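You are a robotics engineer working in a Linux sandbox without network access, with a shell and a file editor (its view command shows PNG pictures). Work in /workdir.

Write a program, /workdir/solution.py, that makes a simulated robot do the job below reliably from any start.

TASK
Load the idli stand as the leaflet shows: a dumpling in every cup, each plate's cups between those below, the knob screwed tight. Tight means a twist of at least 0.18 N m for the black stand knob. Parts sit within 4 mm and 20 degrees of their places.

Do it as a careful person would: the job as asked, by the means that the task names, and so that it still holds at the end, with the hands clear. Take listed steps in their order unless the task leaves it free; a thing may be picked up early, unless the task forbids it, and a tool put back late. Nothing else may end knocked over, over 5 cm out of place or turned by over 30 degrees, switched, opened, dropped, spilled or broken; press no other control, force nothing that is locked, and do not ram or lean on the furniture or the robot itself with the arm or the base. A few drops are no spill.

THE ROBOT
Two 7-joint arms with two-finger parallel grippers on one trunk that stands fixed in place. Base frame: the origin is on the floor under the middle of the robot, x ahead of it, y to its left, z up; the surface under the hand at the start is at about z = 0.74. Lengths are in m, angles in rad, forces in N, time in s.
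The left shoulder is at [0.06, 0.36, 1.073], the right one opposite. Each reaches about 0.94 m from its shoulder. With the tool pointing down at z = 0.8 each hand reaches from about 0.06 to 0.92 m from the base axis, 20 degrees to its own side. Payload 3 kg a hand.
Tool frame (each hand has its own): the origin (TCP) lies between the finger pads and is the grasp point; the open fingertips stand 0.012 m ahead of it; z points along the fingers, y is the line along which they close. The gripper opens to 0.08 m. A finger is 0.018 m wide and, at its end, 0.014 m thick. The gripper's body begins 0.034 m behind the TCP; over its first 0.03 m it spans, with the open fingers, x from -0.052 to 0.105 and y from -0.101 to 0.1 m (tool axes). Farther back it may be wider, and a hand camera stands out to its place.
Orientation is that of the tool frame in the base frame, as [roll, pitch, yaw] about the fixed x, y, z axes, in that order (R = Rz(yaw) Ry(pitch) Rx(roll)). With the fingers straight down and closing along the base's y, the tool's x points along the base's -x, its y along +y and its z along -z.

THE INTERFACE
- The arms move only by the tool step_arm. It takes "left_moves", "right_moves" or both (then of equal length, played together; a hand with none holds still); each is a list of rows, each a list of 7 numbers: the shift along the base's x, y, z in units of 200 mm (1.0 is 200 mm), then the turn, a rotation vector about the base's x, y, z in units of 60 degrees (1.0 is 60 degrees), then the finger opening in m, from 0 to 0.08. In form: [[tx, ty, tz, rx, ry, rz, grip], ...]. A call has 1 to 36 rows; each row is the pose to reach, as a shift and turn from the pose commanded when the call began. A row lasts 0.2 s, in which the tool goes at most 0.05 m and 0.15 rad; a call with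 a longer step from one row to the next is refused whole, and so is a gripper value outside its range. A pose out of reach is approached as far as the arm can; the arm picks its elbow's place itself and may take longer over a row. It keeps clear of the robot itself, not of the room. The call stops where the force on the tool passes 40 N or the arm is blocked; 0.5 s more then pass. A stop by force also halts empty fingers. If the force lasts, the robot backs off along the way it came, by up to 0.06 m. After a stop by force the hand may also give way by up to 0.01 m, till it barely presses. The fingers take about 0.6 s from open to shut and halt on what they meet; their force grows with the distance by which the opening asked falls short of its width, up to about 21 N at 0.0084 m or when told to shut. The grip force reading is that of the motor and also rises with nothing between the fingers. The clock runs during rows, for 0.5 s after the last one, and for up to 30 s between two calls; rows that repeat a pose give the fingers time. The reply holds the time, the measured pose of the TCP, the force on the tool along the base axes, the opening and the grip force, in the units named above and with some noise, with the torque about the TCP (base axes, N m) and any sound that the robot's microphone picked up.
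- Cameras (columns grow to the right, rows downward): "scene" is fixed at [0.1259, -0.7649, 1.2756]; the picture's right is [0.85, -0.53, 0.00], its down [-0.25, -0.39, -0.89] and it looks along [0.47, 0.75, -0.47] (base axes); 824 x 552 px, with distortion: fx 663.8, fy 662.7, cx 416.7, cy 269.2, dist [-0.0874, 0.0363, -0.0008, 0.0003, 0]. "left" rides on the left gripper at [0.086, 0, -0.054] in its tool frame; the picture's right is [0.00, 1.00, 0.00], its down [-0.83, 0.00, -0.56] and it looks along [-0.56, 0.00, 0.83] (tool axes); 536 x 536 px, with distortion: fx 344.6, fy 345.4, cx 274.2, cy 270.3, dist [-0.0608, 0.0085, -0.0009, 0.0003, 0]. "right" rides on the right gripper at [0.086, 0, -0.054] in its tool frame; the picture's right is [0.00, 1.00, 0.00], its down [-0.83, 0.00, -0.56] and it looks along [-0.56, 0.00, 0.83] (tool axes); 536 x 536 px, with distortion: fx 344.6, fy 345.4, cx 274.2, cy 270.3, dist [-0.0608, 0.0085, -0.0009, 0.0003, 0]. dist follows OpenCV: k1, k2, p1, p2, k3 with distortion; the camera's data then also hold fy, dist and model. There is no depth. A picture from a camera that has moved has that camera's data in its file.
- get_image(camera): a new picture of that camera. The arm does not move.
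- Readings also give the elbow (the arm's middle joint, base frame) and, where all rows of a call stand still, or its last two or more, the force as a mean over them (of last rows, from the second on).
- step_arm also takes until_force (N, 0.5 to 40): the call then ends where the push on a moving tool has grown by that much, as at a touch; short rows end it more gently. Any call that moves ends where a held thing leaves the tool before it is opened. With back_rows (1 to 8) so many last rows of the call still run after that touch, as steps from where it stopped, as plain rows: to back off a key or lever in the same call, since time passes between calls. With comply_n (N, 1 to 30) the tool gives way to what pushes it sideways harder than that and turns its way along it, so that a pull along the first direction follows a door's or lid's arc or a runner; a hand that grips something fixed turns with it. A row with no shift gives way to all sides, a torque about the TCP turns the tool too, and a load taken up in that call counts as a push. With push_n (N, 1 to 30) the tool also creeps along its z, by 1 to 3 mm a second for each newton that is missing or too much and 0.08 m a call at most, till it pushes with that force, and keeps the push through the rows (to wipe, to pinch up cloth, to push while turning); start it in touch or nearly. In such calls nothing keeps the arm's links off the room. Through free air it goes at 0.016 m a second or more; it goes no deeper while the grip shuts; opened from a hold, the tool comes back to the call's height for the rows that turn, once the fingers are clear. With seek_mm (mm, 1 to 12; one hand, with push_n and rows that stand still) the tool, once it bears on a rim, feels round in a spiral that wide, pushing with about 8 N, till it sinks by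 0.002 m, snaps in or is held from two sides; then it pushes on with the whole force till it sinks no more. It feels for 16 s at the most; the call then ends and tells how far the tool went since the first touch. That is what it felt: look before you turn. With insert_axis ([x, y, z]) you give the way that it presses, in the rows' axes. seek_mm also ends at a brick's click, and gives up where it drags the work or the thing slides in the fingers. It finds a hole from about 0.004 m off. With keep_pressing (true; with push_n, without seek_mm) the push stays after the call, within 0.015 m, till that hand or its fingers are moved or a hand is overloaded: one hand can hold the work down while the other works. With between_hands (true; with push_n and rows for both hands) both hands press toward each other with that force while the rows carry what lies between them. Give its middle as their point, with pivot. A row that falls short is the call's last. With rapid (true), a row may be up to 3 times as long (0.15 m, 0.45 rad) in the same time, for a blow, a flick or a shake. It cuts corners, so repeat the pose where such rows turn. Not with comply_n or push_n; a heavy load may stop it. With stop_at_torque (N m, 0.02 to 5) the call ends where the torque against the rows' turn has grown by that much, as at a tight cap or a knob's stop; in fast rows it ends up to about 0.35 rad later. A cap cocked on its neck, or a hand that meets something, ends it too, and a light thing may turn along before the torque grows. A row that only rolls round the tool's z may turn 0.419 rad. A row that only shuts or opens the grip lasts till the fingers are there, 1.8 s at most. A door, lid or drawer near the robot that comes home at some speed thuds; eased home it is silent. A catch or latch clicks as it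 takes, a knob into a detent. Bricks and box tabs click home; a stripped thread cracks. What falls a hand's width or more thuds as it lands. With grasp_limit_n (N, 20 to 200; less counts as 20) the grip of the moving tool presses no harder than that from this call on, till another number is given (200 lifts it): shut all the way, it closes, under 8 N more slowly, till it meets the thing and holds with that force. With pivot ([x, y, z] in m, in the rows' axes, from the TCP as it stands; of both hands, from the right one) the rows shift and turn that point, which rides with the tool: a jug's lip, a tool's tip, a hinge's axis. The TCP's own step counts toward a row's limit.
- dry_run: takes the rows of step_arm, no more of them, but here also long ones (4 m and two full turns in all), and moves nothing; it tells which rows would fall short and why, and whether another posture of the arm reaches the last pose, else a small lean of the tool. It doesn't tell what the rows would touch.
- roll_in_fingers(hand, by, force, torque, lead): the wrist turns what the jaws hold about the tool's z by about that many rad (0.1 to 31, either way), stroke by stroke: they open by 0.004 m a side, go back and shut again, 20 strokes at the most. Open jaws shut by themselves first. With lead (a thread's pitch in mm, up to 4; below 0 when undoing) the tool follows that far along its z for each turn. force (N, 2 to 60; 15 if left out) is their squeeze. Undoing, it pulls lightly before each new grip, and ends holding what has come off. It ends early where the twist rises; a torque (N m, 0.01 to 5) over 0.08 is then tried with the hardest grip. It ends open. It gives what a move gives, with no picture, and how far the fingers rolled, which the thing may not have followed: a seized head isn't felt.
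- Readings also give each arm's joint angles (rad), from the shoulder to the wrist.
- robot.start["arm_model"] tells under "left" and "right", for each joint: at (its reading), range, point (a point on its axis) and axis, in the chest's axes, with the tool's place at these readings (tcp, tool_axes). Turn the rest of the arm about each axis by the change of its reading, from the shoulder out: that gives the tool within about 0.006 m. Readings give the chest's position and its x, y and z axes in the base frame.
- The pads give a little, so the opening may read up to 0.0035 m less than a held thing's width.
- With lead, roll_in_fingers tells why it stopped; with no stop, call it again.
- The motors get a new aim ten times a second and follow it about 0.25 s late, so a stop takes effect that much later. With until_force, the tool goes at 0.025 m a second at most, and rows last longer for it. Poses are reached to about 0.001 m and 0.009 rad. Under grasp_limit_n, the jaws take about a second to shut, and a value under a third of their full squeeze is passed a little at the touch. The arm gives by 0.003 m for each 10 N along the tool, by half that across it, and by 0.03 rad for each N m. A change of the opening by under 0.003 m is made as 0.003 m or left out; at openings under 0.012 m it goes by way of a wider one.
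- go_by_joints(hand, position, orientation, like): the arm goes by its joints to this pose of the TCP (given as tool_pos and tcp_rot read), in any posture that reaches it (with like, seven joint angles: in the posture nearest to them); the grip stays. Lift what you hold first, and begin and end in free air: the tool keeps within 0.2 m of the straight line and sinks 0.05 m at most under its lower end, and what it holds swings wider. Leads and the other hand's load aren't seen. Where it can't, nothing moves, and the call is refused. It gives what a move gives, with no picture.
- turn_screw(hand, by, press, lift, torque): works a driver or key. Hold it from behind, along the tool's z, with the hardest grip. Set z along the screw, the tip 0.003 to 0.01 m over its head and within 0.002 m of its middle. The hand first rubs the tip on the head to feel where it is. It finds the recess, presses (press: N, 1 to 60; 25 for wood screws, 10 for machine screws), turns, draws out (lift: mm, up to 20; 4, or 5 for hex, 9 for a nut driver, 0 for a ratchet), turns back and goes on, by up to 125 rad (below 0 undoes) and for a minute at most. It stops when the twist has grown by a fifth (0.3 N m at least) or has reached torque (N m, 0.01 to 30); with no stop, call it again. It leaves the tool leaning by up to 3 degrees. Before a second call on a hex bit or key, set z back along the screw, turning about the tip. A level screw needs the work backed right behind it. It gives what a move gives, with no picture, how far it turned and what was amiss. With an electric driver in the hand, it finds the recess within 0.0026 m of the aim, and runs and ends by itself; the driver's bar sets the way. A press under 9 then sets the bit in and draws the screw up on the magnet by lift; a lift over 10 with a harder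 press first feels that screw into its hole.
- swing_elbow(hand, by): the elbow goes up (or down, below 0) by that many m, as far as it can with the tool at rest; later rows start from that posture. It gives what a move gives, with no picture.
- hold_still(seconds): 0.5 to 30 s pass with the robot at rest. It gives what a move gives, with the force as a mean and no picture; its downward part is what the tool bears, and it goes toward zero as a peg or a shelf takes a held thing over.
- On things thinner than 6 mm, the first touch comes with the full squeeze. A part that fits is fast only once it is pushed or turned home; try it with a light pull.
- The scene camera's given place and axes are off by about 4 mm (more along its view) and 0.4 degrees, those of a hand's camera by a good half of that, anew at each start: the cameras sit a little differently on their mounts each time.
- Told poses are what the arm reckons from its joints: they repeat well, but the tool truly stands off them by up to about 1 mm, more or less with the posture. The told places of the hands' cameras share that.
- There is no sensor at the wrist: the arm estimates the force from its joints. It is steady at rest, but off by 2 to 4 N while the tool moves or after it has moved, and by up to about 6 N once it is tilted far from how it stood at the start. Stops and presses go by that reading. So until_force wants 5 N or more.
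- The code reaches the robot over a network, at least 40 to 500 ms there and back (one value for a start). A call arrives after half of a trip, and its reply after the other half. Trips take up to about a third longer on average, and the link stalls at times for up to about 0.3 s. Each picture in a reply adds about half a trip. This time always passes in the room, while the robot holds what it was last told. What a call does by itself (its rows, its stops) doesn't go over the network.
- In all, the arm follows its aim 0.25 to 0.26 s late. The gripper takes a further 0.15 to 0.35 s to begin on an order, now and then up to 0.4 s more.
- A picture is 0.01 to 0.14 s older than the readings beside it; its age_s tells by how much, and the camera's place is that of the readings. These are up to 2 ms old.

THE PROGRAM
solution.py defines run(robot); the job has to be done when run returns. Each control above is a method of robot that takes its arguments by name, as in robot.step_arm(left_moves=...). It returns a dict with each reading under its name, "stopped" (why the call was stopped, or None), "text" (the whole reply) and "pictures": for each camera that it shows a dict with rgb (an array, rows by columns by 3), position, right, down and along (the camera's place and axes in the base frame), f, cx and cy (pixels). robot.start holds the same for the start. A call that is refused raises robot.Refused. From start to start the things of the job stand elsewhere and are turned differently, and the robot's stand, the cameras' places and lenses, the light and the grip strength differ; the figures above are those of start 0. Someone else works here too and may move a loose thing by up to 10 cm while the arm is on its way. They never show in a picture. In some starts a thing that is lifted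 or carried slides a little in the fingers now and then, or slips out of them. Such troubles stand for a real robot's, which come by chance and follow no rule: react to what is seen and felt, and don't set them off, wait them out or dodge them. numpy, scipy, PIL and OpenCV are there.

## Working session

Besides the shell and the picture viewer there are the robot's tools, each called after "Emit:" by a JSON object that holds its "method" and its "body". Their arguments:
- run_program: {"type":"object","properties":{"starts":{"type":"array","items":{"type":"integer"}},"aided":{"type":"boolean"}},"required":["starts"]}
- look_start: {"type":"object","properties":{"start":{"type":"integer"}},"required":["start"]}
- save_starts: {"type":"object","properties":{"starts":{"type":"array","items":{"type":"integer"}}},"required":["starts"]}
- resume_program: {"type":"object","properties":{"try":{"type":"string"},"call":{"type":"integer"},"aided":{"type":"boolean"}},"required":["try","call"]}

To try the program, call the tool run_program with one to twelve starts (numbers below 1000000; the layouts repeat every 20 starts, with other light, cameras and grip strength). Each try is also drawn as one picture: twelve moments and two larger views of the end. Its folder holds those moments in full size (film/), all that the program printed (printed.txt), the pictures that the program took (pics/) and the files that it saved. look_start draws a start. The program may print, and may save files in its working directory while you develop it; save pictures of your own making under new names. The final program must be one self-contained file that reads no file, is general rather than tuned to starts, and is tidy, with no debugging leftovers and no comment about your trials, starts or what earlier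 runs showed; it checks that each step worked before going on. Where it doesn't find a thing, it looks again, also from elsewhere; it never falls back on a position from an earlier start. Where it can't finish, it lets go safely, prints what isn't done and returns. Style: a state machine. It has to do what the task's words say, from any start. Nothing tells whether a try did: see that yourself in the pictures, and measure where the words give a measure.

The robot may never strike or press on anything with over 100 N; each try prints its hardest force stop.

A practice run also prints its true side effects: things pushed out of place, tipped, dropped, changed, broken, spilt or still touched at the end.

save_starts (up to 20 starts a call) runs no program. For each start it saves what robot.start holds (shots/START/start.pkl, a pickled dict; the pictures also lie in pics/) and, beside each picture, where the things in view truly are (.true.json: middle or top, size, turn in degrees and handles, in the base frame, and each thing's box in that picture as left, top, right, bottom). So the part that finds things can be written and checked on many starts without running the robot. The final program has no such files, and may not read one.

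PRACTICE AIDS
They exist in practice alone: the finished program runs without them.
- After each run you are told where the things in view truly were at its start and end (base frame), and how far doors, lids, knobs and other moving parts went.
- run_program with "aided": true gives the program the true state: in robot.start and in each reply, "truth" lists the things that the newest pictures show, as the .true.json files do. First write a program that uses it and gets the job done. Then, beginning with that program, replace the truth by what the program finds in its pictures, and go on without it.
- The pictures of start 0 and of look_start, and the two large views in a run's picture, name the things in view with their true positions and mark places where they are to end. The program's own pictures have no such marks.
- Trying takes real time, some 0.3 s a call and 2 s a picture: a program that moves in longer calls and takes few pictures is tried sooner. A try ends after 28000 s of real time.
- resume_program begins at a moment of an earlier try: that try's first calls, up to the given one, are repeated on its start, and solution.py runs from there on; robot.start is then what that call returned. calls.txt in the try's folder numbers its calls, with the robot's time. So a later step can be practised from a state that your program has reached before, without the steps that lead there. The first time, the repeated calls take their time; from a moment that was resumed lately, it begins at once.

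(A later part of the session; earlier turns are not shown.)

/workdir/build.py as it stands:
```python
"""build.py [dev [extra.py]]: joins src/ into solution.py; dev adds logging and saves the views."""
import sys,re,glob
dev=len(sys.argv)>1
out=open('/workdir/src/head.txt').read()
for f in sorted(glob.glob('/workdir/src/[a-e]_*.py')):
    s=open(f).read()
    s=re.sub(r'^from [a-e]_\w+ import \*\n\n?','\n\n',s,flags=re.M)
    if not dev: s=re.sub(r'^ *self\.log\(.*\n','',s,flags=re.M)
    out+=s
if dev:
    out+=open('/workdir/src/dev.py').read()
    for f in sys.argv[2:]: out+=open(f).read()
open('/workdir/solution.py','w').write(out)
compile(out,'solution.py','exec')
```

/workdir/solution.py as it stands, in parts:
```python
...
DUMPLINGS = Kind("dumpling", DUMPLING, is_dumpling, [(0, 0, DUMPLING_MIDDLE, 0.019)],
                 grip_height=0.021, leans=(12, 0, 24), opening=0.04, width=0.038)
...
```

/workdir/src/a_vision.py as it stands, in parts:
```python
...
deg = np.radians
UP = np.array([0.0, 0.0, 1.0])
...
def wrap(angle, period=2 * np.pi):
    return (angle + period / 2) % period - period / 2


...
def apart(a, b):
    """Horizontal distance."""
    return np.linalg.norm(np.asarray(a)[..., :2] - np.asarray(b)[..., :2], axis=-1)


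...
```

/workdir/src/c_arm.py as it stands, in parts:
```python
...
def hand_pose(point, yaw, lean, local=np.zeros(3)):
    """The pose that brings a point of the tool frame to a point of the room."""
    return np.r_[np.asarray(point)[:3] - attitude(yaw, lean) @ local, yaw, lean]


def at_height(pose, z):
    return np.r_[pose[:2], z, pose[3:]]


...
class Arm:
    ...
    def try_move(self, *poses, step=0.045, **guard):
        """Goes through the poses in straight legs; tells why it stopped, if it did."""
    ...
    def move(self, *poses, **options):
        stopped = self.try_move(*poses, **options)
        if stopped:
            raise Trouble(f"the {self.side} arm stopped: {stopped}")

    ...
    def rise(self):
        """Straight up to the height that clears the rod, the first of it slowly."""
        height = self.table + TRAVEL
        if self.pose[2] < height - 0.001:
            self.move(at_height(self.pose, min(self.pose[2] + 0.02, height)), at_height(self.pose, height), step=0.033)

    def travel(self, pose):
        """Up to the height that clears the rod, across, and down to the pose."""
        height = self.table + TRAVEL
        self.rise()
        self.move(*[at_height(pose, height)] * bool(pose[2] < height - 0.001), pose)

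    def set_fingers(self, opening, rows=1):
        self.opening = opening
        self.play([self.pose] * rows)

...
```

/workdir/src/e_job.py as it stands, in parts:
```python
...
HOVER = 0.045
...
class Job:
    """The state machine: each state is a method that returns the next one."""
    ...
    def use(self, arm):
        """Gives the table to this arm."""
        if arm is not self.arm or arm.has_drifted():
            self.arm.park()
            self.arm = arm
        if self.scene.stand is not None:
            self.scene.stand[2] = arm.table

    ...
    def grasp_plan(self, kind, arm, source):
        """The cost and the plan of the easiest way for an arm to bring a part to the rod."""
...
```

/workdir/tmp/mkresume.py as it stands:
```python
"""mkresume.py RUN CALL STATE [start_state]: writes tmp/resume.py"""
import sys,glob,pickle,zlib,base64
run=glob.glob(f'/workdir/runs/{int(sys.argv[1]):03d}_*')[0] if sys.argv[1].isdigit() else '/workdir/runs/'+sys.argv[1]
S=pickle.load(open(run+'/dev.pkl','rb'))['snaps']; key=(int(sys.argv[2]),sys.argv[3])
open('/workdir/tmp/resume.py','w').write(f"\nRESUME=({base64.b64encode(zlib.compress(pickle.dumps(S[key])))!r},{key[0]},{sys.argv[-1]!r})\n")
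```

View /workdir/tmp/m.png

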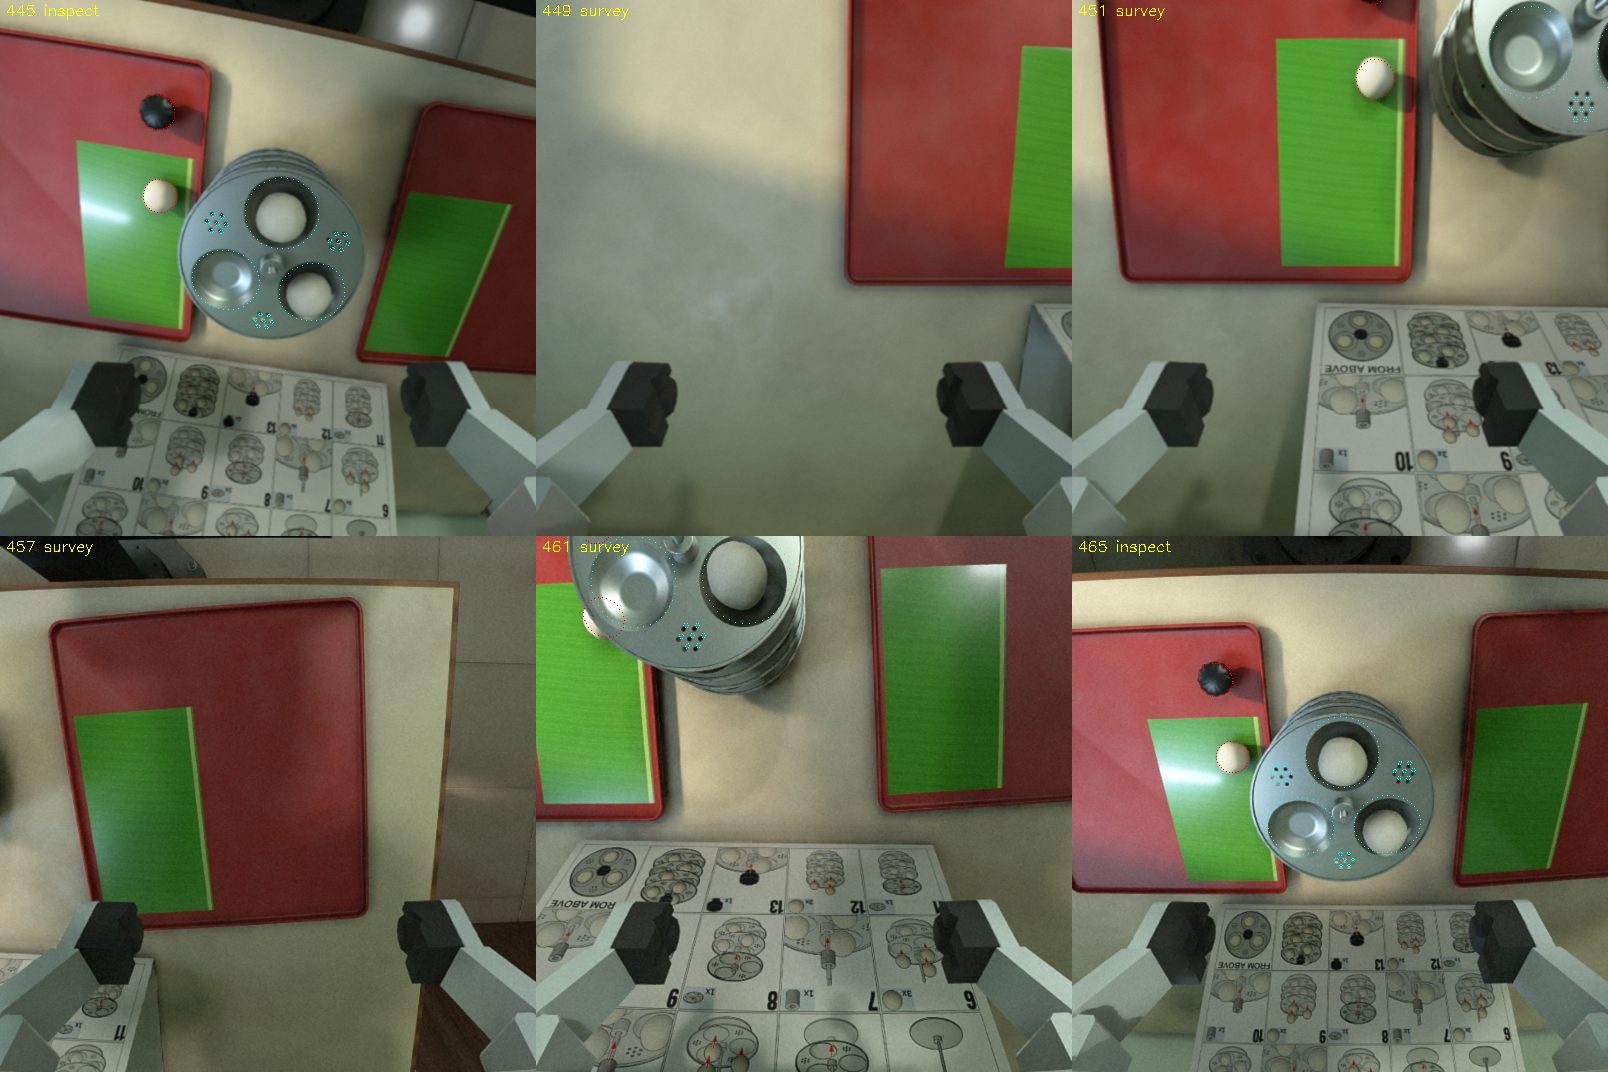

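```bash
cd /workdir; cat > tmp/x3.py <<'EOF'
def exp(self):
    scene=self.scene; R=self.robot
    def truth(p):
        T=[t for t in R.get_image(camera=arm.side).get('truth',[]) if 'dump' in t['name'] and apart(t['centre'],p)<0.02]
        return T[0] if T else None
    arm=self.arm
    mine=lambda a:sorted([d for d in scene.loose[DUMPLINGS] if (d[1]>scene.stand[1])==(a.side=='left')],key=lambda d:(-round(abs(d[1]),2),d[0]))
    n=0
    for d in mine(arm):
        cost,load=self.grasp_plan(DUMPLINGS,arm,d); g=load.grasp; arm.opening=0.04; arm.travel(at_height(g,g[2]+HOVER)); t=truth(d)
        if t is None: continue
        n+=1
        if n>3: break
        lean=deg((12,24,36)[n-1])
        for P,dy in((35.2,0),(35.2,7.5),(35.2,15),(35.2,22.5),(36.2,0),(36.2,15)):
            t=truth(d); yaw=g[3]+wrap(deg(t['yaw']+dy)-g[3],deg(30))
            h=hand_pose(np.r_[t['centre'][:2],g[2]],yaw,lean); arm.move(at_height(h,g[2]+0.028))
            arm.set_fingers(P/1e3); arm.set_fingers(P/1e3); pre=arm.gap; arm.opening=arm.gap+0.0014; arm.try_move(at_height(h,h[2]+0.021)); o=[]; idle=arm.lift
            for z in (18,15,12,10,8,6,4,2,0):
                arm.try_move(at_height(h,h[2]+z/1e3)); o.append(arm.lift-idle)
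                if o[-1]>9: break
            g1=arm.gap
            arm.try_move(at_height(h,h[2]+0.025)); t=truth(d); self.log('wedge',np.degrees(lean),P,dy,pre,np.array(o),g1,'up',arm.gap,arm.squeeze,round((arm.pos[2]-t['centre'][2])*1e3,1),t['tilt'])
            arm.try_move(at_height(h,h[2]+max(0.001,arm.pos[2]-t['centre'][2]-0.004 if t['centre'][2]>0.765 else 0.02))); arm.set_fingers(0.045); arm.set_fingers(0.045); arm.move(at_height(h,g[2]+HOVER))
        self.log('left as',truth(d))
    arm=[a for a in self.arms if a is not arm][0]; self.use(arm)
    for d,F in zip(mine(arm),(9,11,13)):
        g=hand_pose(d[:3]+0.05*UP,0,0); arm.opening=0.0; arm.travel(at_height(g,g[2]+0.03)); t=truth(d); arm.move(g); self.log('before',F,t)
        o=[]; idle=arm.lift
        for z in np.arange(0.047,0.02,-0.001):
            arm.try_move(at_height(g,d[2]+z)); o.append((round(float(arm.pos[2]-d[2]-0.012)*1e3,1),round(arm.lift-idle,1)))
            if np.mean([x[1] for x in o[-2:]])>F: break
        self.log(o); arm.move(at_height(g,g[2]+0.03)); self.log('after',truth(d))
    arm.rise()
Job.exp=exp
EOF
python - <<'EOF'
import pickle
D=pickle.load(open('/workdir/runs/042_start26/dev.pkl','rb')); print([k for k in D['snaps'] if k[0]<80])
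EOF
```

```text
[(0, 'start'), (1, 'calibrate'), (13, 'calibrate'), (27, 'survey'), (45, 'inspect'), (47, 'approach'), (50, 'grip'), (55, 'sight'), (57, 'thread'), (62, 'release'), (65, 'inspect'), (67, 'approach'), (70, 'grip')]
```

```bash
cd /workdir; python tmp/mkresume.py 042_start26 47 approach exp && python build.py dev tmp/x3.py tmp/resume.py && echo ok
```

```text
ok
```

Emit:
{"method": "resume_program", "body": {"try": "042_start26", "call": 47, "aided": true}}

```text
start 26: the program ran to its end; ended at 484 s after 439 calls; force stops 1, the hardest at 40 N; side effects: dumpling broken; dumpling broken; dumpling broken; picture: runs/043_start26/film.png
truly, at the start (base frame, m): idli stand middle [0.553, -0.052, 0.826], turned -96.0 degrees; idli plate middle [0.45, 0.328, 0.756], turned -88.0 degrees; rice dumpling middle [0.506, 0.202, 0.761], turned -88.0 degrees; rice dumpling middle [0.581, 0.205, 0.761], turned -38.0 degrees; rice dumpling middle [0.656, 0.207, 0.761], turned 12.0 degrees; steel spacer middle [0.416, 0.198, 0.754], turned -88.0 degrees; idli plate middle [0.477, -0.381, 0.756], turned -77.0 degrees; rice dumpling middle [0.533, -0.256, 0.761], turned -72.0 degrees; rice dumpling middle [0.608, -0.258, 0.761], turned -22.0 degrees; rice dumpling middle [0.683, -0.261, 0.761], turned 28.0 degrees; steel spacer middle [0.443, -0.251, 0.754], turned -92.0 degrees; idli plate middle [0.624, 0.333, 0.756], turned -58.0 degrees; rice dumpling middle [0.525, 0.126, 0.761], turned -27.0 degrees; rice dumpling middle [0.583, 0.135, 0.761], turned 2.0 degrees; rice dumpling middle [0.658, 0.137, 0.761], turned 52.0 degrees; steel spacer middle [0.443, 0.166, 0.754], turned -97.0 degrees
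truly, at the end (base frame, m): idli stand middle [0.553, -0.052, 0.826], turned -96.0 degrees; idli plate middle [0.45, 0.328, 0.756], turned -88.0 degrees; rice dumpling middle [0.504, 0.202, 0.761], turned -87.0 degrees; rice dumpling middle [0.58, 0.207, 0.761], turned -38.0 degrees; rice dumpling middle [0.652, 0.21, 0.761], turned 10.0 degrees; steel spacer middle [0.416, 0.198, 0.754], turned -88.0 degrees; rice dumpling middle [0.608, -0.258, 0.758], turned -22.0 degrees; rice dumpling middle [0.683, -0.261, 0.757], turned 28.0 degrees; steel spacer middle [0.444, -0.251, 0.754], turned -92.0 degrees; idli plate middle [0.624, 0.333, 0.756], turned -58.0 degrees; rice dumpling middle [0.525, 0.126, 0.761], turned -27.0 degrees; rice dumpling middle [0.583, 0.135, 0.761], turned 2.0 degrees; rice dumpling middle [0.658, 0.137, 0.761], turned 52.0 degrees; steel spacer middle [0.443, 0.166, 0.754], turned -97.0 degrees; idli plate middle [0.651, -0.387, 0.756], turned -47.0 degrees; rice dumpling middle [0.536, -0.186, 0.761], turned -32.0 degrees
```

```bash
cd /workdir; cat runs/043_start26/log.txt | sed 's/np.float64//g' | cut -c1-330
```

```text
  65 wedge 12 35.2 0 0.0351 [-0.7 -0.1 3.6 5.5 6.4 6.4 8 9.4] 0.0357 up 0.0351 1.1 11.3 4
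  85 wedge 12 35.2 7.5 0.0354 [-0.6 1 2.9 4.8 5.6 6.7 5.9 3.1 1.3] 0.0354 up 0.0354 0.5 3.4 0
 105 wedge 12 35.2 15 0.0354 [0.1 0.8 2 2.1 4.7 5.4 2 2 0.1] 0.0357 up 0.0354 0.7 3.1 0
 125 wedge 12 35.2 22.5 0.0354 [0.4 -0.2 0.1 3.4 4.1 5.7 7.1 9 0.9] 0.0357 up 0.0357 0.4 3.7 0
 145 wedge 12 36.2 0 0.0366 [-3.2 -1.8 -0.7 -1.8 0.2 -1.5 0 0.3 -1.3] 0.0369 up 0.0366 0.3 3.9 0
 165 wedge 12 36.2 15 0.0366 [-1.3 -2.3 -3.4 -4 -2.5 -1.2 -2 -0.3 -3.2] 0.0366 up 0.0366 0.1 28.5 0
 170 left as {'name': 'rice dumpling', 'centre': [0.58, 0.207, 0.761], 'size': [0.038, 0.038, 0.034], 'yaw': -38.0, 'tilt': 0, 'foot_top_z': [0.744, 0.778]}
 188 wedge 24 35.2 0 0.0348 [-1 -1 3.1 3.6 5.9 6.5 8.2 9.3] 0.0357 up 0.0351 0.9 11.1 4
 208 wedge 24 35.2 7.5 0.0351 [0.3 -0.9 1.5 3.2 6.1 6.8 4.9 4 3.4] 0.0354 up 0.0351 0.5 3.8 0
 228 wedge 24 35.2 15 0.0351 [-2.5 -1.5 -1.1 0.8 2.7 3.9 -1.5 -0.1 1.1] 0.0354 up 0.0354 0.7 3.1 0
 248 wedge 24 35.2 22.5 0.0354 [1.5 0.8 2.1 3.2 4.1 6.2 7.3 2.7 3.3] 0.0357 up 0.0354 0.7 3.6 0
 268 wedge 24 36.2 0 0.0366 [-0.8 -0.8 0.1 0.3 0.9 3.8 0.5 1.9 -0.3] 0.0366 up 0.0366 0.7 3.6 0
 288 wedge 24 36.2 15 0.0366 [0.2 0 0.9 0.5 2.7 1.4 3.1 1 3.3] 0.0366 up 0.0366 0.9 3.1 0
 293 left as {'name': 'rice dumpling', 'centre': [0.652, 0.21, 0.761], 'size': [0.038, 0.038, 0.034], 'yaw': 10.0, 'tilt': 0, 'foot_top_z': [0.744, 0.778]}
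 312 wedge 36 35.2 0 0.0357 [-1.6 -0.3 2.2 4.1 5.5 6.1 8.5 0.9 -0.9] 0.036 up 0.0357 1.1 4 0
 328 wedge 36 35.2 7.5 0.0348 [1.9 1.4 2.7 8 10] 0.0357 up 0.0351 0.9 14.8 0
 348 wedge 36 35.2 15 0.0351 [-2 -1.2 0.8 2.7 4.9 2.2 2.3 4.3 4.8] 0.0354 up 0.0354 0.8 4.3 0
 365 wedge 36 35.2 22.5 0.0354 [1.5 0.3 2 5.9 7.2 9.6] 0.0363 up 0.0354 0.9 11.8 1
 385 wedge 36 36.2 0 0.0363 [-0.3 1.6 2.5 4.1 6.7 8.6 2.1 1.4 1.5] 0.0366 up 0.0366 0.5 4.2 0
 405 wedge 36 36.2 15 0.0366 [0.2 -1.8 -0.4 0.8 1.5 2.4 3.6 3.4 4.8] 0.0366 up 0.0366 0.8 4.5 0
 406   ! exp step_arm stopped in row 1 (left hand): passed its limit at 40 N (the readings are from after the stop); the commanded pose is now the measured one [] [([-1.7, 2.8, 0.6], 0.0366, 0.9, 0.7703)]
 410 left as {'name': 'rice dumpling', 'centre': [0.504, 0.202, 0.761], 'size': [0.038, 0.038, 0.034], 'yaw': -87.0, 'tilt': 0, 'foot_top_z': [0.744, 0.778]}
 418 before 9 {'name': 'rice dumpling', 'centre': [0.533, -0.256, 0.761], 'size': [0.038, 0.038, 0.034], 'yaw': -72.0, 'tilt': 0, 'foot_top_z': [0.744, 0.778]}
 432 [(34.9, -0.7), (34.0, 0.7), (33.4, 0.9), (32.9, 4.3), (31.9, 6.7), (31.3, 9.4), (28.8, 4.6), (28.2, 3.5), (27.9, 6.0), (26.6, 5.6), (25.4, 5.6), (24.5, 6.6), (24.2, 10.0), (24.2, 9.1)]
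 434 after {'name': 'rice dumpling', 'centre': [0.533, -0.256, 0.759], 'size': [0.038, 0.038, 0.034], 'yaw': -72.0, 'tilt': 0, 'foot_top_z': [0.742, 0.776]}
 438 before 11 {'name': 'rice dumpling', 'centre': [0.608, -0.258, 0.761], 'size': [0.038, 0.038, 0.034], 'yaw': -22.0, 'tilt': 0, 'foot_top_z': [0.744, 0.778]}
 456 [(35.1, 0.5), (34.6, 1.8), (33.4, 0.9), (32.7, 0.8), (32.0, 2.1), (30.8, 3.7), (30.0, 6.8), (29.5, 7.6), (28.4, 7.1), (28.1, 7.7), (28.0, 8.4), (26.8, 9.4), (26.1, 9.3), (25.9, 9.1), (25.1, 10.4), (24.6, 10.9), (24.4, 11.1), (22.9, 12.0)]
 458 after {'name': 'rice dumpling', 'centre': [0.608, -0.258, 0.758], 'size': [0.038, 0.038, 0.034], 'yaw': -22.0, 'tilt': 0, 'foot_top_z': [0.741, 0.775]}
 462 before 13 {'name': 'rice dumpling', 'centre': [0.683, -0.261, 0.761], 'size': [0.038, 0.038, 0.034], 'yaw': 28.0, 'tilt': 0, 'foot_top_z': [0.744, 0.778]}
 483 [(35.1, 0.5), (34.7, 1.3), (34.1, 4.1), (32.6, 3.7), (31.7, 4.6), (31.3, 3.6), (30.0, 5.2), (29.6, 6.3), (29.3, 6.5), (28.3, 7.6), (28.0, 8.3), (27.3, 9.0), (26.8, 9.2), (26.4, 11.1), (25.4, 10.5), (25.0, 10.6), (24.2, 11.1), (23.5, 11.5), (23.1, 12.0), (22.2, 13.0), (21.4, 13.5)]
 485 after {'name': 'rice dumpling', 'centre': [0.683, -0.261, 0.757], 'size': [0.038, 0.038, 0.034], 'yaw': 28.0, 'tilt': 0, 'foot_top_z': [0.74, 0.774]}
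cpu 2
```

```bash
cd /workdir; ls; ls src tmp; wc -l src/*; cat build.py
```

```text
build.py
pics
runs
shots
solution.py
src
start0
tmp
src:
a_vision.py
b_things.py
c_arm.py
d_scene.py
dev.py
e_job.py
head.txt

tmp:
R.pkl
arm0.py
base.py
cam.py
data.py
ed.py
m.png
m2.png
mkresume.py
mont.py
mounts.pkl
p1.py
p2.py
p3.py
p4.py
p5.py
resume.py
show.py
sum.py
t1.py
t10.py
t11.py
t12.py
t13.py
t14.py
t15.py
t16.py
t17.py
t18.py
t19.py
t2.py
t20.py
t21.py
t22.py
t3.py
t30.py
t31.py
t32.py
t33.py
t34.py
t4.py
t40.py
t41.py
t42.py
t43.py
t44.py
t45.py
t46.py
t5.py
t6.py
t7.py
t8.py
t9.py
tile.py
tile0.png
tile1.png
tile2.png
tile3.png
x1.py
x2.py
x3.py
z1.py
z2.py
  224 src/a_vision.py
  179 src/b_things.py
  240 src/c_arm.py
  163 src/d_scene.py
   68 src/dev.py
  556 src/e_job.py
    1 src/head.txt
 1431 total
"""build.py [dev [extra.py]]: joins src/ into solution.py; dev adds logging and saves the views."""
import sys,re,glob
dev=len(sys.argv)>1
out=open('/workdir/src/head.txt').read()
for f in sorted(glob.glob('/workdir/src/[a-e]_*.py')):
    s=open(f).read()
    s=re.sub(r'^from [a-e]_\w+ import \*\n\n?','\n\n',s,flags=re.M)
    if not dev: s=re.sub(r'^ *self\.log\(.*\n','',s,flags=re.M)
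    out+=s
if dev:
    out+=open('/workdir/src/dev.py').read()
    for f in sys.argv[2:]: out+=open(f).read()
open('/workdir/solution.py','w').write(out)
compile(out,'solution.py','exec')
```

```bash
cd /workdir; cat src/head.txt src/e_job.py
```

```text
"""Loads the idli stand: four plates with three dumplings each, spacers between them, the knob on top."""
from d_scene import *

HOVER = 0.045
ROD_VIEW = 0.115
DUMPLING_GRIP = 0.0352
TWIST_STEPS, TWIST_PUSH = 30, 0.66
MOST_STEPS, MOST_TROUBLES = 260, 20


def crowding(clearance):
    return np.inf if clearance < 0.001 else max(0.014 - clearance, 0) / 0.003


def is_tight(twists):
    """The moments are noisy, so a short run of them has to lie well over 0.18 N m, a long one a little."""
    return any(len(twists) >= count and np.mean(twists[-count:]) > least for count, least in ((8, 0.25), (16, 0.21)))


class Load:
    """A part that an arm is to take, or holds."""

    def __init__(self, kind, arm, source, grasp, end_yaw):
        self.kind, self.arm, self.source, self.grasp, self.end_yaw = kind, arm, source, grasp, end_yaw
        self.local = None
        self.tries = 0

    def pose(self):
        """Where the held part is now."""
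        return upright(*self.arm.point(self.local), self.source[3] + self.arm.pose[3] - self.grasp[3])


class Job:
    """The state machine: each state is a method that returns the next one."""

    def __init__(self, robot):
        self.robot = robot
        self.arms = [Arm(robot, "left"), Arm(robot, "right")]
        self.scene = Scene()
        self.uncalibrated = list(self.arms)
        self.load = None
        self.placed = None
        self.failed_grasps = []
        self.knob_tight = False

    def run(self):
        state, steps, troubles = self.start, 0, 0
        while state:
            steps += 1
            if steps > MOST_STEPS or troubles > MOST_TROUBLES:
                state = self.finish
            try:
                state = state()
            except (Trouble, self.robot.Refused) as trouble:
                print(f"{state.__name__}: {trouble}")
                troubles += 1
                state = None if state == self.finish else self.recover

    # Looking

    def use(self, arm):
        """Gives the table to this arm."""
        if arm is not self.arm or arm.has_drifted():
            self.arm.park()
            self.arm = arm
        if self.scene.stand is not None:
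            self.scene.stand[2] = arm.table

    def look_from(self, pose):
        self.arm.travel(pose)
        return self.arm.look()

    def overviews(self):
        """Pictures from above that cover this arm's side of the table."""
        arm = self.arm
        for x, y in ((0.48, 0.42), (0.63, 0.42), (0.63, 0.12), (0.48, 0.12)):
            yield self.look_from(arm.peer((x, arm.sign * y, arm.table), 0.4, deg(24), arm.sign * deg([0, 15, 30])))

    def sight_stand(self, view):
        """Finds the stand, by its top plate once it has one. Gives that plate's or the stand's pose."""
        scene, table = self.scene, self.arm.table
        if scene.plates:
            guesses = [scene.top_plate(), *view.search(RIM, scene.top_plate()[2], 0.45, 4)]
            fits = (fit_plate(view, guess) for guess in guesses if apart(guess, scene.stand) < 0.125)
            pose = next((fit for fit in fits if is_plate(view, fit) and abs(fit[2] - guesses[0][2]) < 0.007), None)
        else:
            fits = [settle([view], BASE, guess, 0.004) for guess in view.search(FOOT, table, 0.45, 8)]
            fits = [fit for fit in fits if scene.in_bounds(fit) and view.match(BASE, fit)[0] > 0.55]
            pose = max(fits, key=lambda fit: view.match(BASE, fit)[0], default=None)
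        if pose is not None:
            scene.stand = upright(*pose[:2], table)
            if scene.plates:
                scene.top_yaw += wrap(pose[3] - scene.top_yaw, CUP_TURN)
        return pose

    def stand_views(self):
        """Slanted pictures of the stand from its three sides, so that the rod falls between two cups."""
        scene, arm = self.scene, self.arm
        yaws = [yaw for yaw in arm.yaws() if abs(wrap(yaw - scene.top_yaw, CUP_TURN)) > deg(48)]
        for _ in range(3):
            point = np.r_[scene.stand[:2], scene.seat(max(scene.plates - 1, 0)) + PLATE_FACE]
            pose = arm.peer(point, 0.29, deg(8), yaws)
            if np.isfinite(arm.strain(pose)):
                yield self.look_from(pose)
            yaws = [yaw for yaw in yaws if abs(wrap(yaw - pose[3])) > deg(40)]

    def sight_rod(self, view, far):
        """Fits the rod's tip near where the stand is thought to be."""
        poses = lattice(self.scene.stand, x=(far, 0.0004), y=(far, 0.0004))
        scores = (view.match(TIP, poses) + view.match(ROD, poses)) / 2 - (apart(poses, self.scene.stand) / 0.007) ** 2
        return refine([view], ROD, poses[scores.argmax()], [0, 1])

    def sight_load(self, view):
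        """Measures how a plate or spacer has slid and turned in the fingers."""
        load, arm, outline = self.load, self.arm, self.load.kind.outline
        guess, spans, free = load.pose(), dict(x=(0.002, 0.001), y=(0.002, 0.001), z=(0.008, 0.001)), [0, 1, 2]
        if load.kind is PLATES:
            spans["yaw"], free = (deg(16), deg(1)), [0, 1, 2, 3, 4, 5]
        pose = refine([view], outline, best_of([view], outline, lattice(guess - upright(0, 0, 0.004), **spans)), free)
        self.log("load", load.kind.name, (pose - guess)[:3] @ attitude(arm.pose[3], 0) * 1e3, np.degrees(pose - guess)[3:], view.match(outline, pose))
        if view.match(outline, pose)[0] > 0.42:
            load.local = (pose[:3] - arm.pos) @ arm.axes
            load.source[3] += pose[3] - guess[3]

    def shows_dumpling(self, view):
        """Whether a dumpling is seen between the fingers."""
        pose = settle([view], DUMPLING, self.load.pose(), 0.004)
        self.log("held", dumpling_likeness(view, pose), self.arm.gap, self.arm.squeeze, (pose - self.load.pose())[:2] * 1e3)
        return dumpling_likeness(view, pose) > 0.2

    # Planning

    def wanted(self):
        """The kind of part that the leaflet calls for next, if any."""
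        scene = self.scene
        if scene.plates == scene.caps:
            return PLATES if scene.plates < PLATE_COUNT else None
        if not all(scene.filled):
            return DUMPLINGS
        if scene.plates == PLATE_COUNT:
            return KNOBS
        return TOPPLED if scene.loose[TOPPLED] else SPACERS

    def rod_route(self, yaw, lean):
        """The poses from which to see the rod and to go down it."""
        stand = self.scene.stand
        over = hand_pose(stand[:3] + TRAVEL * UP, yaw, lean)
        view = over + np.r_[(ROD_VIEW if lean > deg(20) else 0.04) * heading(yaw), 0, 0]
        return view, over, at_height(over, self.scene.seat(self.scene.caps) + 0.04)

    def cup_plan(self, arm):
        """The cost, cup and hand pose of the easiest way to fill a cup."""
        scene, options = self.scene, []
        balls = scene.obstacles()
        balls = balls[balls[:, 2] > scene.top_plate()[2] + 0.008]
        for index in (index for index in range(3) if not scene.filled[index]):
            for lean in deg([12, 0, 22]):
                for yaw in arm.yaws():
                    pose = hand_pose(scene.cup(index)[:3] + 0.0265 * UP, yaw, lean)
                    strain = arm.strain(pose, at_height(pose, arm.table + TRAVEL))
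                    if np.isfinite(strain):
                        options.append((strain + crowding(scene.clearance(arm, pose, 0.048, balls)), index, pose))
        return min(options, key=lambda option: option[0], default=(np.inf, None, None))

    def grasp_plan(self, kind, arm, source):
        """The cost and the plan of the easiest way for an arm to bring a part to the rod."""
        scene, balls, options = self.scene, self.scene.obstacles(skip=source), []
        for rank, lean in enumerate(kind.leans):
            at_rod = {}
            if kind in (SPACERS, KNOBS):
                at_rod = {yaw: arm.strain(*self.rod_route(yaw, lean)) for yaw in arm.yaws()}
            for yaw in arm.yaws():
                if kind is TOPPLED and abs(wrap(yaw - source[3], np.pi)) > deg(2.6):
                    continue
                grasp = hand_pose(source[:3] + kind.grip_height * UP, yaw, lean)
                cost = arm.strain(grasp, at_height(grasp, arm.table + TRAVEL))
                if not np.isfinite(cost):
                    continue
                cost += crowding(scene.clearance(arm, grasp, kind.opening, balls))
                cost += 3 * sum(apart(grasp, failed) < 0.02 and abs(wrap(yaw - failed[3], np.pi)) < deg(40)
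                                for failed in self.failed_grasps)
                if kind is PLATES:
                    turn = wrap(scene.next_yaw() - source[3], CUP_TURN)
                    ends = [yaw + turn + n * CUP_TURN for n in (-1, 0, 1)]
                    ends = {end: arm.strain(*self.rod_route(end, lean)) for end in ends}
                else:
                    ends = at_rod or {yaw: 0.0}
                end = min(ends, key=lambda end: ends[end] + 0.15 * abs(end - yaw))
                cost += ends[end] + 0.15 * abs(end - yaw) + (0.3 if kind is DUMPLINGS else 5.0) * rank
                options.append((cost, Load(kind, arm, source, grasp, end)))
        return min(options, key=lambda option: option[0], default=(np.inf, None))

    def choose(self, kind):
        """The part to take next: spacers that the growing stack would hem in come first."""
        scene = self.scene

        def side(pose):
            return self.arms[0 if pose[1] > scene.stand[1] else 1]

        def order(pose):
            hemmed_in = kind is not PLATES and apart(pose, scene.stand) < 0.13
            strayed = kind is DUMPLINGS and pose[2] < self.arm.table + TRAY / 2
            return not hemmed_in, strayed, not hemmed_in and side(pose) is not self.arm, apart(pose, scene.stand)

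        options = []
        for pose in sorted(scene.loose[kind], key=order):
            between = abs(pose[1] - scene.stand[1]) < 0.15
            plans = [self.grasp_plan(kind, arm, pose) for arm in (self.arms if between else [side(pose)])]
            options.append(min(plans, key=lambda plan: plan[0] + 0.5 * (plan[1] is None or plan[1].arm is not self.arm)))
            if options[-1][0] < (np.inf if not order(pose)[0] else 3.0):
                return options[-1][1]
        cost, load = min(options, key=lambda option: option[0], default=(np.inf, None))
        if not np.isfinite(cost):
            raise Trouble(f"no {kind.name} is seen where it can be gripped")
        return load

    # States

    def start(self):
        self.arms[1].park()
        return self.calibrate

    def calibrate(self):
        """Finds how an arm's camera sits, and the table's height, from views of a plate."""
        self.use(self.uncalibrated[0])
        arm = self.arm
        plates = next(filter(None, (find_plates(view, arm.table + TRAY) for view in self.overviews())), None)
        if not plates:
            raise Trouble("no plate is seen")
        plate = min(plates, key=lambda pose: apart(pose, arm.shoulder))
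        views, poses = [], []
        for distance, yaw, lean in ((0.28, 0, 34), (0.19, 50, 34), (0.19, -90, 34), (0.19, -20, 34), (0.2, -20, 5)):
            arm.move(arm.peer(plate[:3] + PLATE_FACE * UP, distance, deg(lean), [arm.sign * deg(yaw)]))
            views.append(arm.look())
            plate = min(find_plates(views[-1], plate[2]), key=lambda pose: apart(pose, plate), default=None)
            if plate is None:
                raise Trouble("the plate is no longer in sight")
            poses.append(plate)
        mount, plate, misfit = calibrate(views, poses)
        self.log("calib", arm.side, mount * 1e3, plate[2], misfit)
        if misfit > 1.2:
            raise Trouble("the views of the plate disagree")
        arm.mount, arm.table = mount, plate[2] - TRAY
        self.uncalibrated.pop(0)
        return self.calibrate if self.uncalibrated else self.survey

    def survey(self):
        """Maps the whole table."""
        scene, stand_seen = self.scene, False
        scene.tray_spots = scene.tray_spots[:0]
        for arm in sorted(self.arms, key=lambda arm: arm is not self.arm):
            self.use(arm)
            for view in self.overviews():
                stand_seen = stand_seen or self.sight_stand(view) is not None
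                scene.note_trays(view, arm.table)
                scene.note(view, arm.table)
        if not stand_seen:
            raise Trouble("the stand is not seen")
        if scene.back is None:
            scene.set_back()
        self.log("survey", {k.name: len(v) for k, v in scene.loose.items()}, scene.stand[:3], scene.back)
        return self.inspect

    def inspect(self):
        """Checks on the stand itself what has been done; where it is not as expected, three views decide."""
        scene, readings = self.scene, []
        placed, self.placed = self.placed, None
        for view in self.stand_views():
            if self.sight_stand(view) is None:
                continue
            scene.note(view, self.arm.table)
            if not scene.plates:
                return self.approach
            if placed is PLATES and scene.plates > 1 and abs(scene.stagger_error()) > deg(9):
                return self.turn_plate
            readings.append(scene.read_top(view))
            self.log("inspect", placed and placed.name, *self.dev_top(view))
            if readings[-1] == scene.top_load():
                return self.approach if self.wanted() else self.finish if self.knob_tight else self.tighten
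        if readings:
            *scene.filled, capped = (np.mean(readings, 0) + 0.01 * np.array(scene.top_load()) > 0.5).tolist()
            scene.caps = scene.plates - 1 + capped
            return self.survey
        if placed is PLATES:
            scene.plates -= 1
            scene.filled = [scene.plates > 0] * 3
        raise Trouble("the stand is not as expected")

    def approach(self):
        """Goes over the next part and looks at it again from close by."""
        scene, kind = self.scene, self.wanted()
        load, count = self.choose(kind), len(scene.loose[kind])
        arm = load.arm
        self.use(arm)
        arm.opening = kind.opening
        view = self.look_from(at_height(load.grasp, load.grasp[2] + HOVER))
        scene.note(view, arm.table)
        seen = scene.nearest(kind, load.source, 0.008)
        self.log("approach", kind.name, arm.side, load.source[:4], np.degrees(load.grasp[3:]), np.degrees(load.end_yaw), None if seen is None else (seen - load.source)[:4] * 1e3)
        if seen is None and len(scene.loose[kind]) >= count:
            return self.approach
        if seen is None or not kind.is_there(view, seen):
            scene.forget(kind, load.source)
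            raise Trouble(f"the {kind.name} is not where it was")
        if kind is TOPPLED:
            load.grasp[3] += wrap(seen[3] - load.grasp[3], np.pi)
        load.source, load.grasp = seen, hand_pose(seen[:3] + kind.grip_height * UP, *load.grasp[3:])
        if scene.clearance(arm, load.grasp, kind.opening, scene.obstacles(skip=seen)) < 0.001:
            return self.approach
        self.load = load
        return self.grip

    def reach(self, pose, kind):
        """Lowers the open fingers round a part on the rod."""
        arm = self.arm
        arm.opening = kind.opening
        arm.travel(at_height(pose, arm.table + TRAVEL))
        if not arm.feel_down(pose):
            raise Trouble(f"the fingers met something on the way down to the {kind.name}")

    def close_on(self, kind):
        arm = self.arm
        arm.close_firmly()
        self.log("grip", kind.name, arm.gap, arm.opening, arm.squeeze, arm.pos * 1e3)
        if not kind.width - 0.0045 < arm.gap < kind.width + 0.002:
            raise Trouble(f"the fingers did not close on the {kind.name}")

    def grip(self):
        load, arm, kind = self.load, self.arm, self.load.kind
        arm.move(at_height(load.grasp, load.grasp[2] + 0.028))
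        if not (arm.wedge_onto(load.grasp, DUMPLING_GRIP) if kind is DUMPLINGS else arm.feel_down(load.grasp)):
            raise Trouble(f"the fingers met something on the way down to the {kind.name}")
        self.log("wedge", np.array(arm.felt)) if kind is DUMPLINGS else None
        if kind is not DUMPLINGS:
            self.close_on(kind)
        self.log("grip" if kind is DUMPLINGS else "down", kind.name, arm.gap, arm.opening, arm.squeeze, arm.lift, (arm.pos - load.grasp[:3]) * 1e3)
        load.local = (load.source[:3] - arm.pos) @ arm.axes * (1, 0, 1)
        self.scene.forget(kind, load.source)
        arm.rise()
        return self.delivery()

    def delivery(self):
        """The state that deals with the held part."""
        return {DUMPLINGS: self.fill_cup, TOPPLED: self.stand_up}.get(self.load.kind, self.sight)

    def stand_up(self):
        """Tips a toppled spacer nearly upright on a free spot, where it falls onto its end."""
        arm, scene = self.arm, self.scene
        balls, source = scene.obstacles(), self.load.source
        spots = sorted(scene.free_spots(source), key=lambda spot: apart(spot, source))[:12]
        poses = [hand_pose(spot[:3] + 0.0175 * UP, yaw, deg(-25)) for spot in spots for yaw in arm.yaws()[::3]]
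        costs = [arm.strain(pose, at_height(pose, arm.table + TRAVEL))
                 + crowding(scene.clearance(arm, pose, TOPPLED.opening, balls)) for pose in poses]
        if not np.isfinite(min(costs, default=np.inf)):
            raise Trouble("there is no room to stand the spacer up")
        pose = poses[np.argmin(costs)]
        self.log("standup", pose[:3], np.degrees(pose[3:]), min(costs))
        arm.travel(at_height(pose, pose[2] + 0.02))
        arm.feel_down(pose)
        self.log("down", (arm.pos - pose[:3]) * 1e3, arm.lift, arm.gap)
        self.let_go()
        return self.survey

    def fill_cup(self):
        load, arm, scene = self.load, self.arm, self.scene
        cost, index, pose = self.cup_plan(arm)
        if not np.isfinite(cost):
            raise Trouble("no cup can be reached")
        view = self.look_from(at_height(pose, arm.table + TRAVEL))
        if not self.shows_dumpling(view):
            raise Trouble("the dumpling is not in the fingers")
        view.hide(DUMPLING.placed(load.pose(), view.eye)[0][0])
        before = scene.cup(index)
        if self.sight_stand(view) is None:
            raise Trouble("the top plate is not seen")
        self.log("cup", index, cost, np.degrees(pose[3:]), (scene.cup(index) - before)[:3] * 1e3)
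        if apart(scene.cup(index), before) > 0.004:
            return self.fill_cup
        pose[:2] = (scene.cup(index)[:3] - attitude(*pose[3:]) @ load.local)[:2]
        arm.move(at_height(pose, arm.pose[2]), at_height(pose, pose[2] + 0.02))
        if not arm.feel_down(pose) and arm.pos[2] > pose[2] + 0.008:
            raise Trouble("the hand met something over the cup")
        scene.filled[index] = True
        return self.release

    def sight(self):
        """Looks at the rod past the held part."""
        load, arm, scene = self.load, self.arm, self.scene
        view = self.look_from(self.rod_route(load.end_yaw, load.grasp[4])[0])
        if load.kind is not KNOBS:
            self.sight_load(view)
        if load.kind is PLATES:
            view.hide(load.pose()[:3] + arc(PLATE_RADIUS + 0.002, PLATE_FACE, 48)[:, :3])
        before = scene.stand
        plate_seen = scene.plates > 0 and self.sight_stand(view) is not None
        if apart(scene.stand, before) > 0.01:
            return self.sight
        rod = self.sight_rod(view, 0.002 if plate_seen else 0.005)
        self.log("rod", plate_seen, (scene.stand - before)[:2] * 1e3, (rod - scene.stand)[:2] * 1e3, view.match(TIP, rod), view.match(SHAFT, rod))
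        if not (plate_seen or scene.glimpses_top(view) or max(view.match(TIP, rod), view.match(SHAFT, rod)) > 0.48):
            raise Trouble("the rod is not seen")
        if load.kind is PLATES:
            load.end_yaw += wrap(scene.next_yaw() - load.pose()[3], CUP_TURN)
        scene.stand = rod
        return self.screw_on if load.kind is KNOBS else self.thread

    def poke(self, mouth, aim):
        """Lowers a bore's mouth onto a point; tells how far it sank below that."""
        arm = self.arm
        for height in (0.007, 0.003):
            arm.move(arm.steer(mouth, aim + height * UP))
        arm.feel_down(arm.steer(mouth, aim - 0.01 * UP))
        self.log("poke", (arm.point(mouth) - aim) * 1e3, arm.reply[arm.side + "_contact_force"])
        return aim[2] - arm.point(mouth)[2]

    def find_rod(self, mouth, depth):
        """Feels for the rod's tip with a bore, until that sinks by depth or clearly deeper than beside the rod."""
        load, arm = self.load, self.arm
        tip = self.scene.stand[:3] + ROD_TOP * UP
        arm.move(hand_pose(np.r_[tip[:2], arm.point(mouth)[2]], load.end_yaw, load.grasp[4], mouth))
        aims, felt = [tip, *(tip + 0.002 * heading(deg(np.arange(0, 360, 60))))], []
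        for _ in range(len(aims)):
            aim = aims.pop(0)
            sunk = self.poke(mouth, aim)
            if sunk > depth or any(sunk > other + 0.003 for other, _ in felt):
                return
            aims = [place for other, place in felt if other > sunk + 0.003][-1:] + aims
            felt.append((sunk, aim))
            arm.move(at_height(arm.pose, arm.pose[2] + 0.006))
        raise Trouble(f"the {load.kind.name} does not go onto the rod")

    def thread(self):
        """Slips a plate or spacer over the rod and takes it down as far as the hand can go."""
        load, arm, scene = self.load, self.arm, self.scene
        lean = load.grasp[4]
        self.find_rod(load.local + (HUB_FOOT if load.kind is PLATES else 0.0) * attitude(0, lean)[2], 0.006)
        seat = scene.seat(scene.plates) if load.kind is PLATES else scene.cap()[2]
        lowest = scene.stand[2] + ROD_TOP - (0.093 if lean > deg(20) else 0.03)
        pose = at_height(arm.pose, max(arm.pose[2] + seat + 0.0015 - load.pose()[2], lowest))
        ok = arm.feel_down(pose)
        self.log("down", ok, (arm.pos - pose[:3]) * 1e3, arm.reply["stopped"], arm.reply[arm.side + "_contact_force"])
        if load.kind is PLATES:
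            scene.due_yaw, scene.top_yaw = scene.next_yaw(), load.pose()[3]
            scene.plates, scene.filled = scene.plates + 1, [False] * 3
        else:
            scene.caps += 1
        return self.release

    def let_go(self):
        """Opens the fingers, if they are closed, and takes the hand straight up."""
        arm = self.arm
        arm.loosen()
        self.load = None
        arm.rise()
        arm.opening = 0.08

    def release(self):
        self.placed = self.load.kind
        self.let_go()
        return self.inspect

    def turn_plate(self):
        """Turns the top plate by its hub until its cups lie between those below."""
        arm, scene = self.arm, self.scene
        plate, turn = scene.top_plate(), np.array([0, 0, 0, -scene.stagger_error(), 0])
        poses = [hand_pose(plate[:3] + PLATES.grip_height * UP, yaw, PLATES.leans[0]) for yaw in arm.yaws()]
        self.reach(min(poses, key=lambda pose: arm.strain(pose, pose + turn, at_height(pose, arm.table + TRAVEL))), PLATES)
        self.close_on(PLATES)
        arm.move(arm.pose + turn)
        self.let_go()
        self.placed = PLATES
        return self.inspect

    def screw_on(self):
        """Sets the knob on the rod and spins it down to the top plate."""
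        self.find_rod(self.load.local, 0.0015)
        self.load, self.scene.caps = None, PLATE_COUNT
        self.arm.run_down(self.scene.cap()[2] + 0.0315)
        self.log("rolled", self.arm.pos * 1e3, self.arm.reply["stopped"])
        return self.inspect

    def grip_knob(self):
        """Closes on the knob on the rod; gives the moment felt in a turn with the fingers still open."""
        arm, point = self.arm, self.scene.cap()[:3] + 0.029 * UP
        poses = [hand_pose(point, yaw, 0.0) for yaw in arm.yaws()]
        start = min(poses, key=lambda pose: arm.strain(pose, pose - (0, 0, 0, TWIST_STEPS * TWIST_STEP, 0)))
        self.reach(start, KNOBS)
        idle = [arm.twist() for _ in range(TWIST_STEPS)]
        self.log("idle", arm.side, np.degrees(start[3]), np.mean(idle), np.std(idle), np.array(idle))
        arm.move(start)
        self.close_on(KNOBS)
        return np.mean(idle)

    def tighten(self):
        """Turns the knob tight, pressing down so that the stand does not turn along."""
        arm, twists = self.arm, []
        idle = self.grip_knob()
        push, lowest = TWIST_PUSH * min(arm.squeeze, 24), arm.pos[2] - 0.0045
        arm.play([arm.pose] * 10, push_n=push)
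        while not is_tight(twists) and len(twists) < TWIST_STEPS and arm.pos[2] > lowest:
            twists.append(arm.twist(push_n=push) - idle)
            self.log("twist", twists[-1], np.mean(twists[-8:]), arm.pos[2] * 1e3, arm.lift, arm.gap)
        arm.move(at_height(arm.pose, arm.pose[2] + GIVE * push))
        arm.loosen()
        arm.aim = arm.pos, arm.axes
        self.log("eased", arm.pos[2] * 1e3, arm.lift)
        self.knob_tight = is_tight(twists)
        if self.knob_tight:
            return self.inspect
        if np.mean(twists[-12:]) < 0.08:
            arm.run_down(self.scene.cap()[2] + 0.0315)
        raise Trouble("the knob is not tight yet")

    def put_back(self):
        """Sets the held part down where it came from."""
        arm, grasp = self.arm, self.load.grasp
        arm.travel(at_height(grasp, grasp[2] + HOVER))
        arm.feel_down(grasp)
        self.let_go()
        return self.survey

    def holds(self):
        """Whether a part is in the fingers."""
        load, arm = self.load, self.arm
        if load is None or load.local is None:
            return False
        arm.set_fingers(arm.opening, 2)
        return self.shows_dumpling(arm.look()) if load.kind is DUMPLINGS else arm.gap > load.kind.width / 2

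    def recover(self):
        """Gets clear, then tries again with a held part or else looks over the table anew."""
        load, arm = self.load, self.arm
        if self.holds():
            self.use(arm)
            load.tries += 1
            return self.put_back if load.tries > 2 else self.delivery()
        if load:
            self.failed_grasps.append(load.grasp)
        self.let_go()
        return self.calibrate if self.uncalibrated else self.survey

    def finish(self):
        """Tells what is not done, sets down what is held and takes the hands away."""
        scene = self.scene
        if not self.knob_tight:
            dumplings = 3 * max(scene.plates - 1, 0) + sum(scene.filled)
            print(f"Not done: the stand holds {scene.plates} of {PLATE_COUNT} plates, {dumplings} of "
                  f"{3 * PLATE_COUNT} dumplings and {scene.caps} of {PLATE_COUNT - 1} spacers; the knob is not tight.")
        if self.holds():
            self.put_back()
        self.let_go()
        self.arm.park()


def run(robot):
    Job(robot).run()
```

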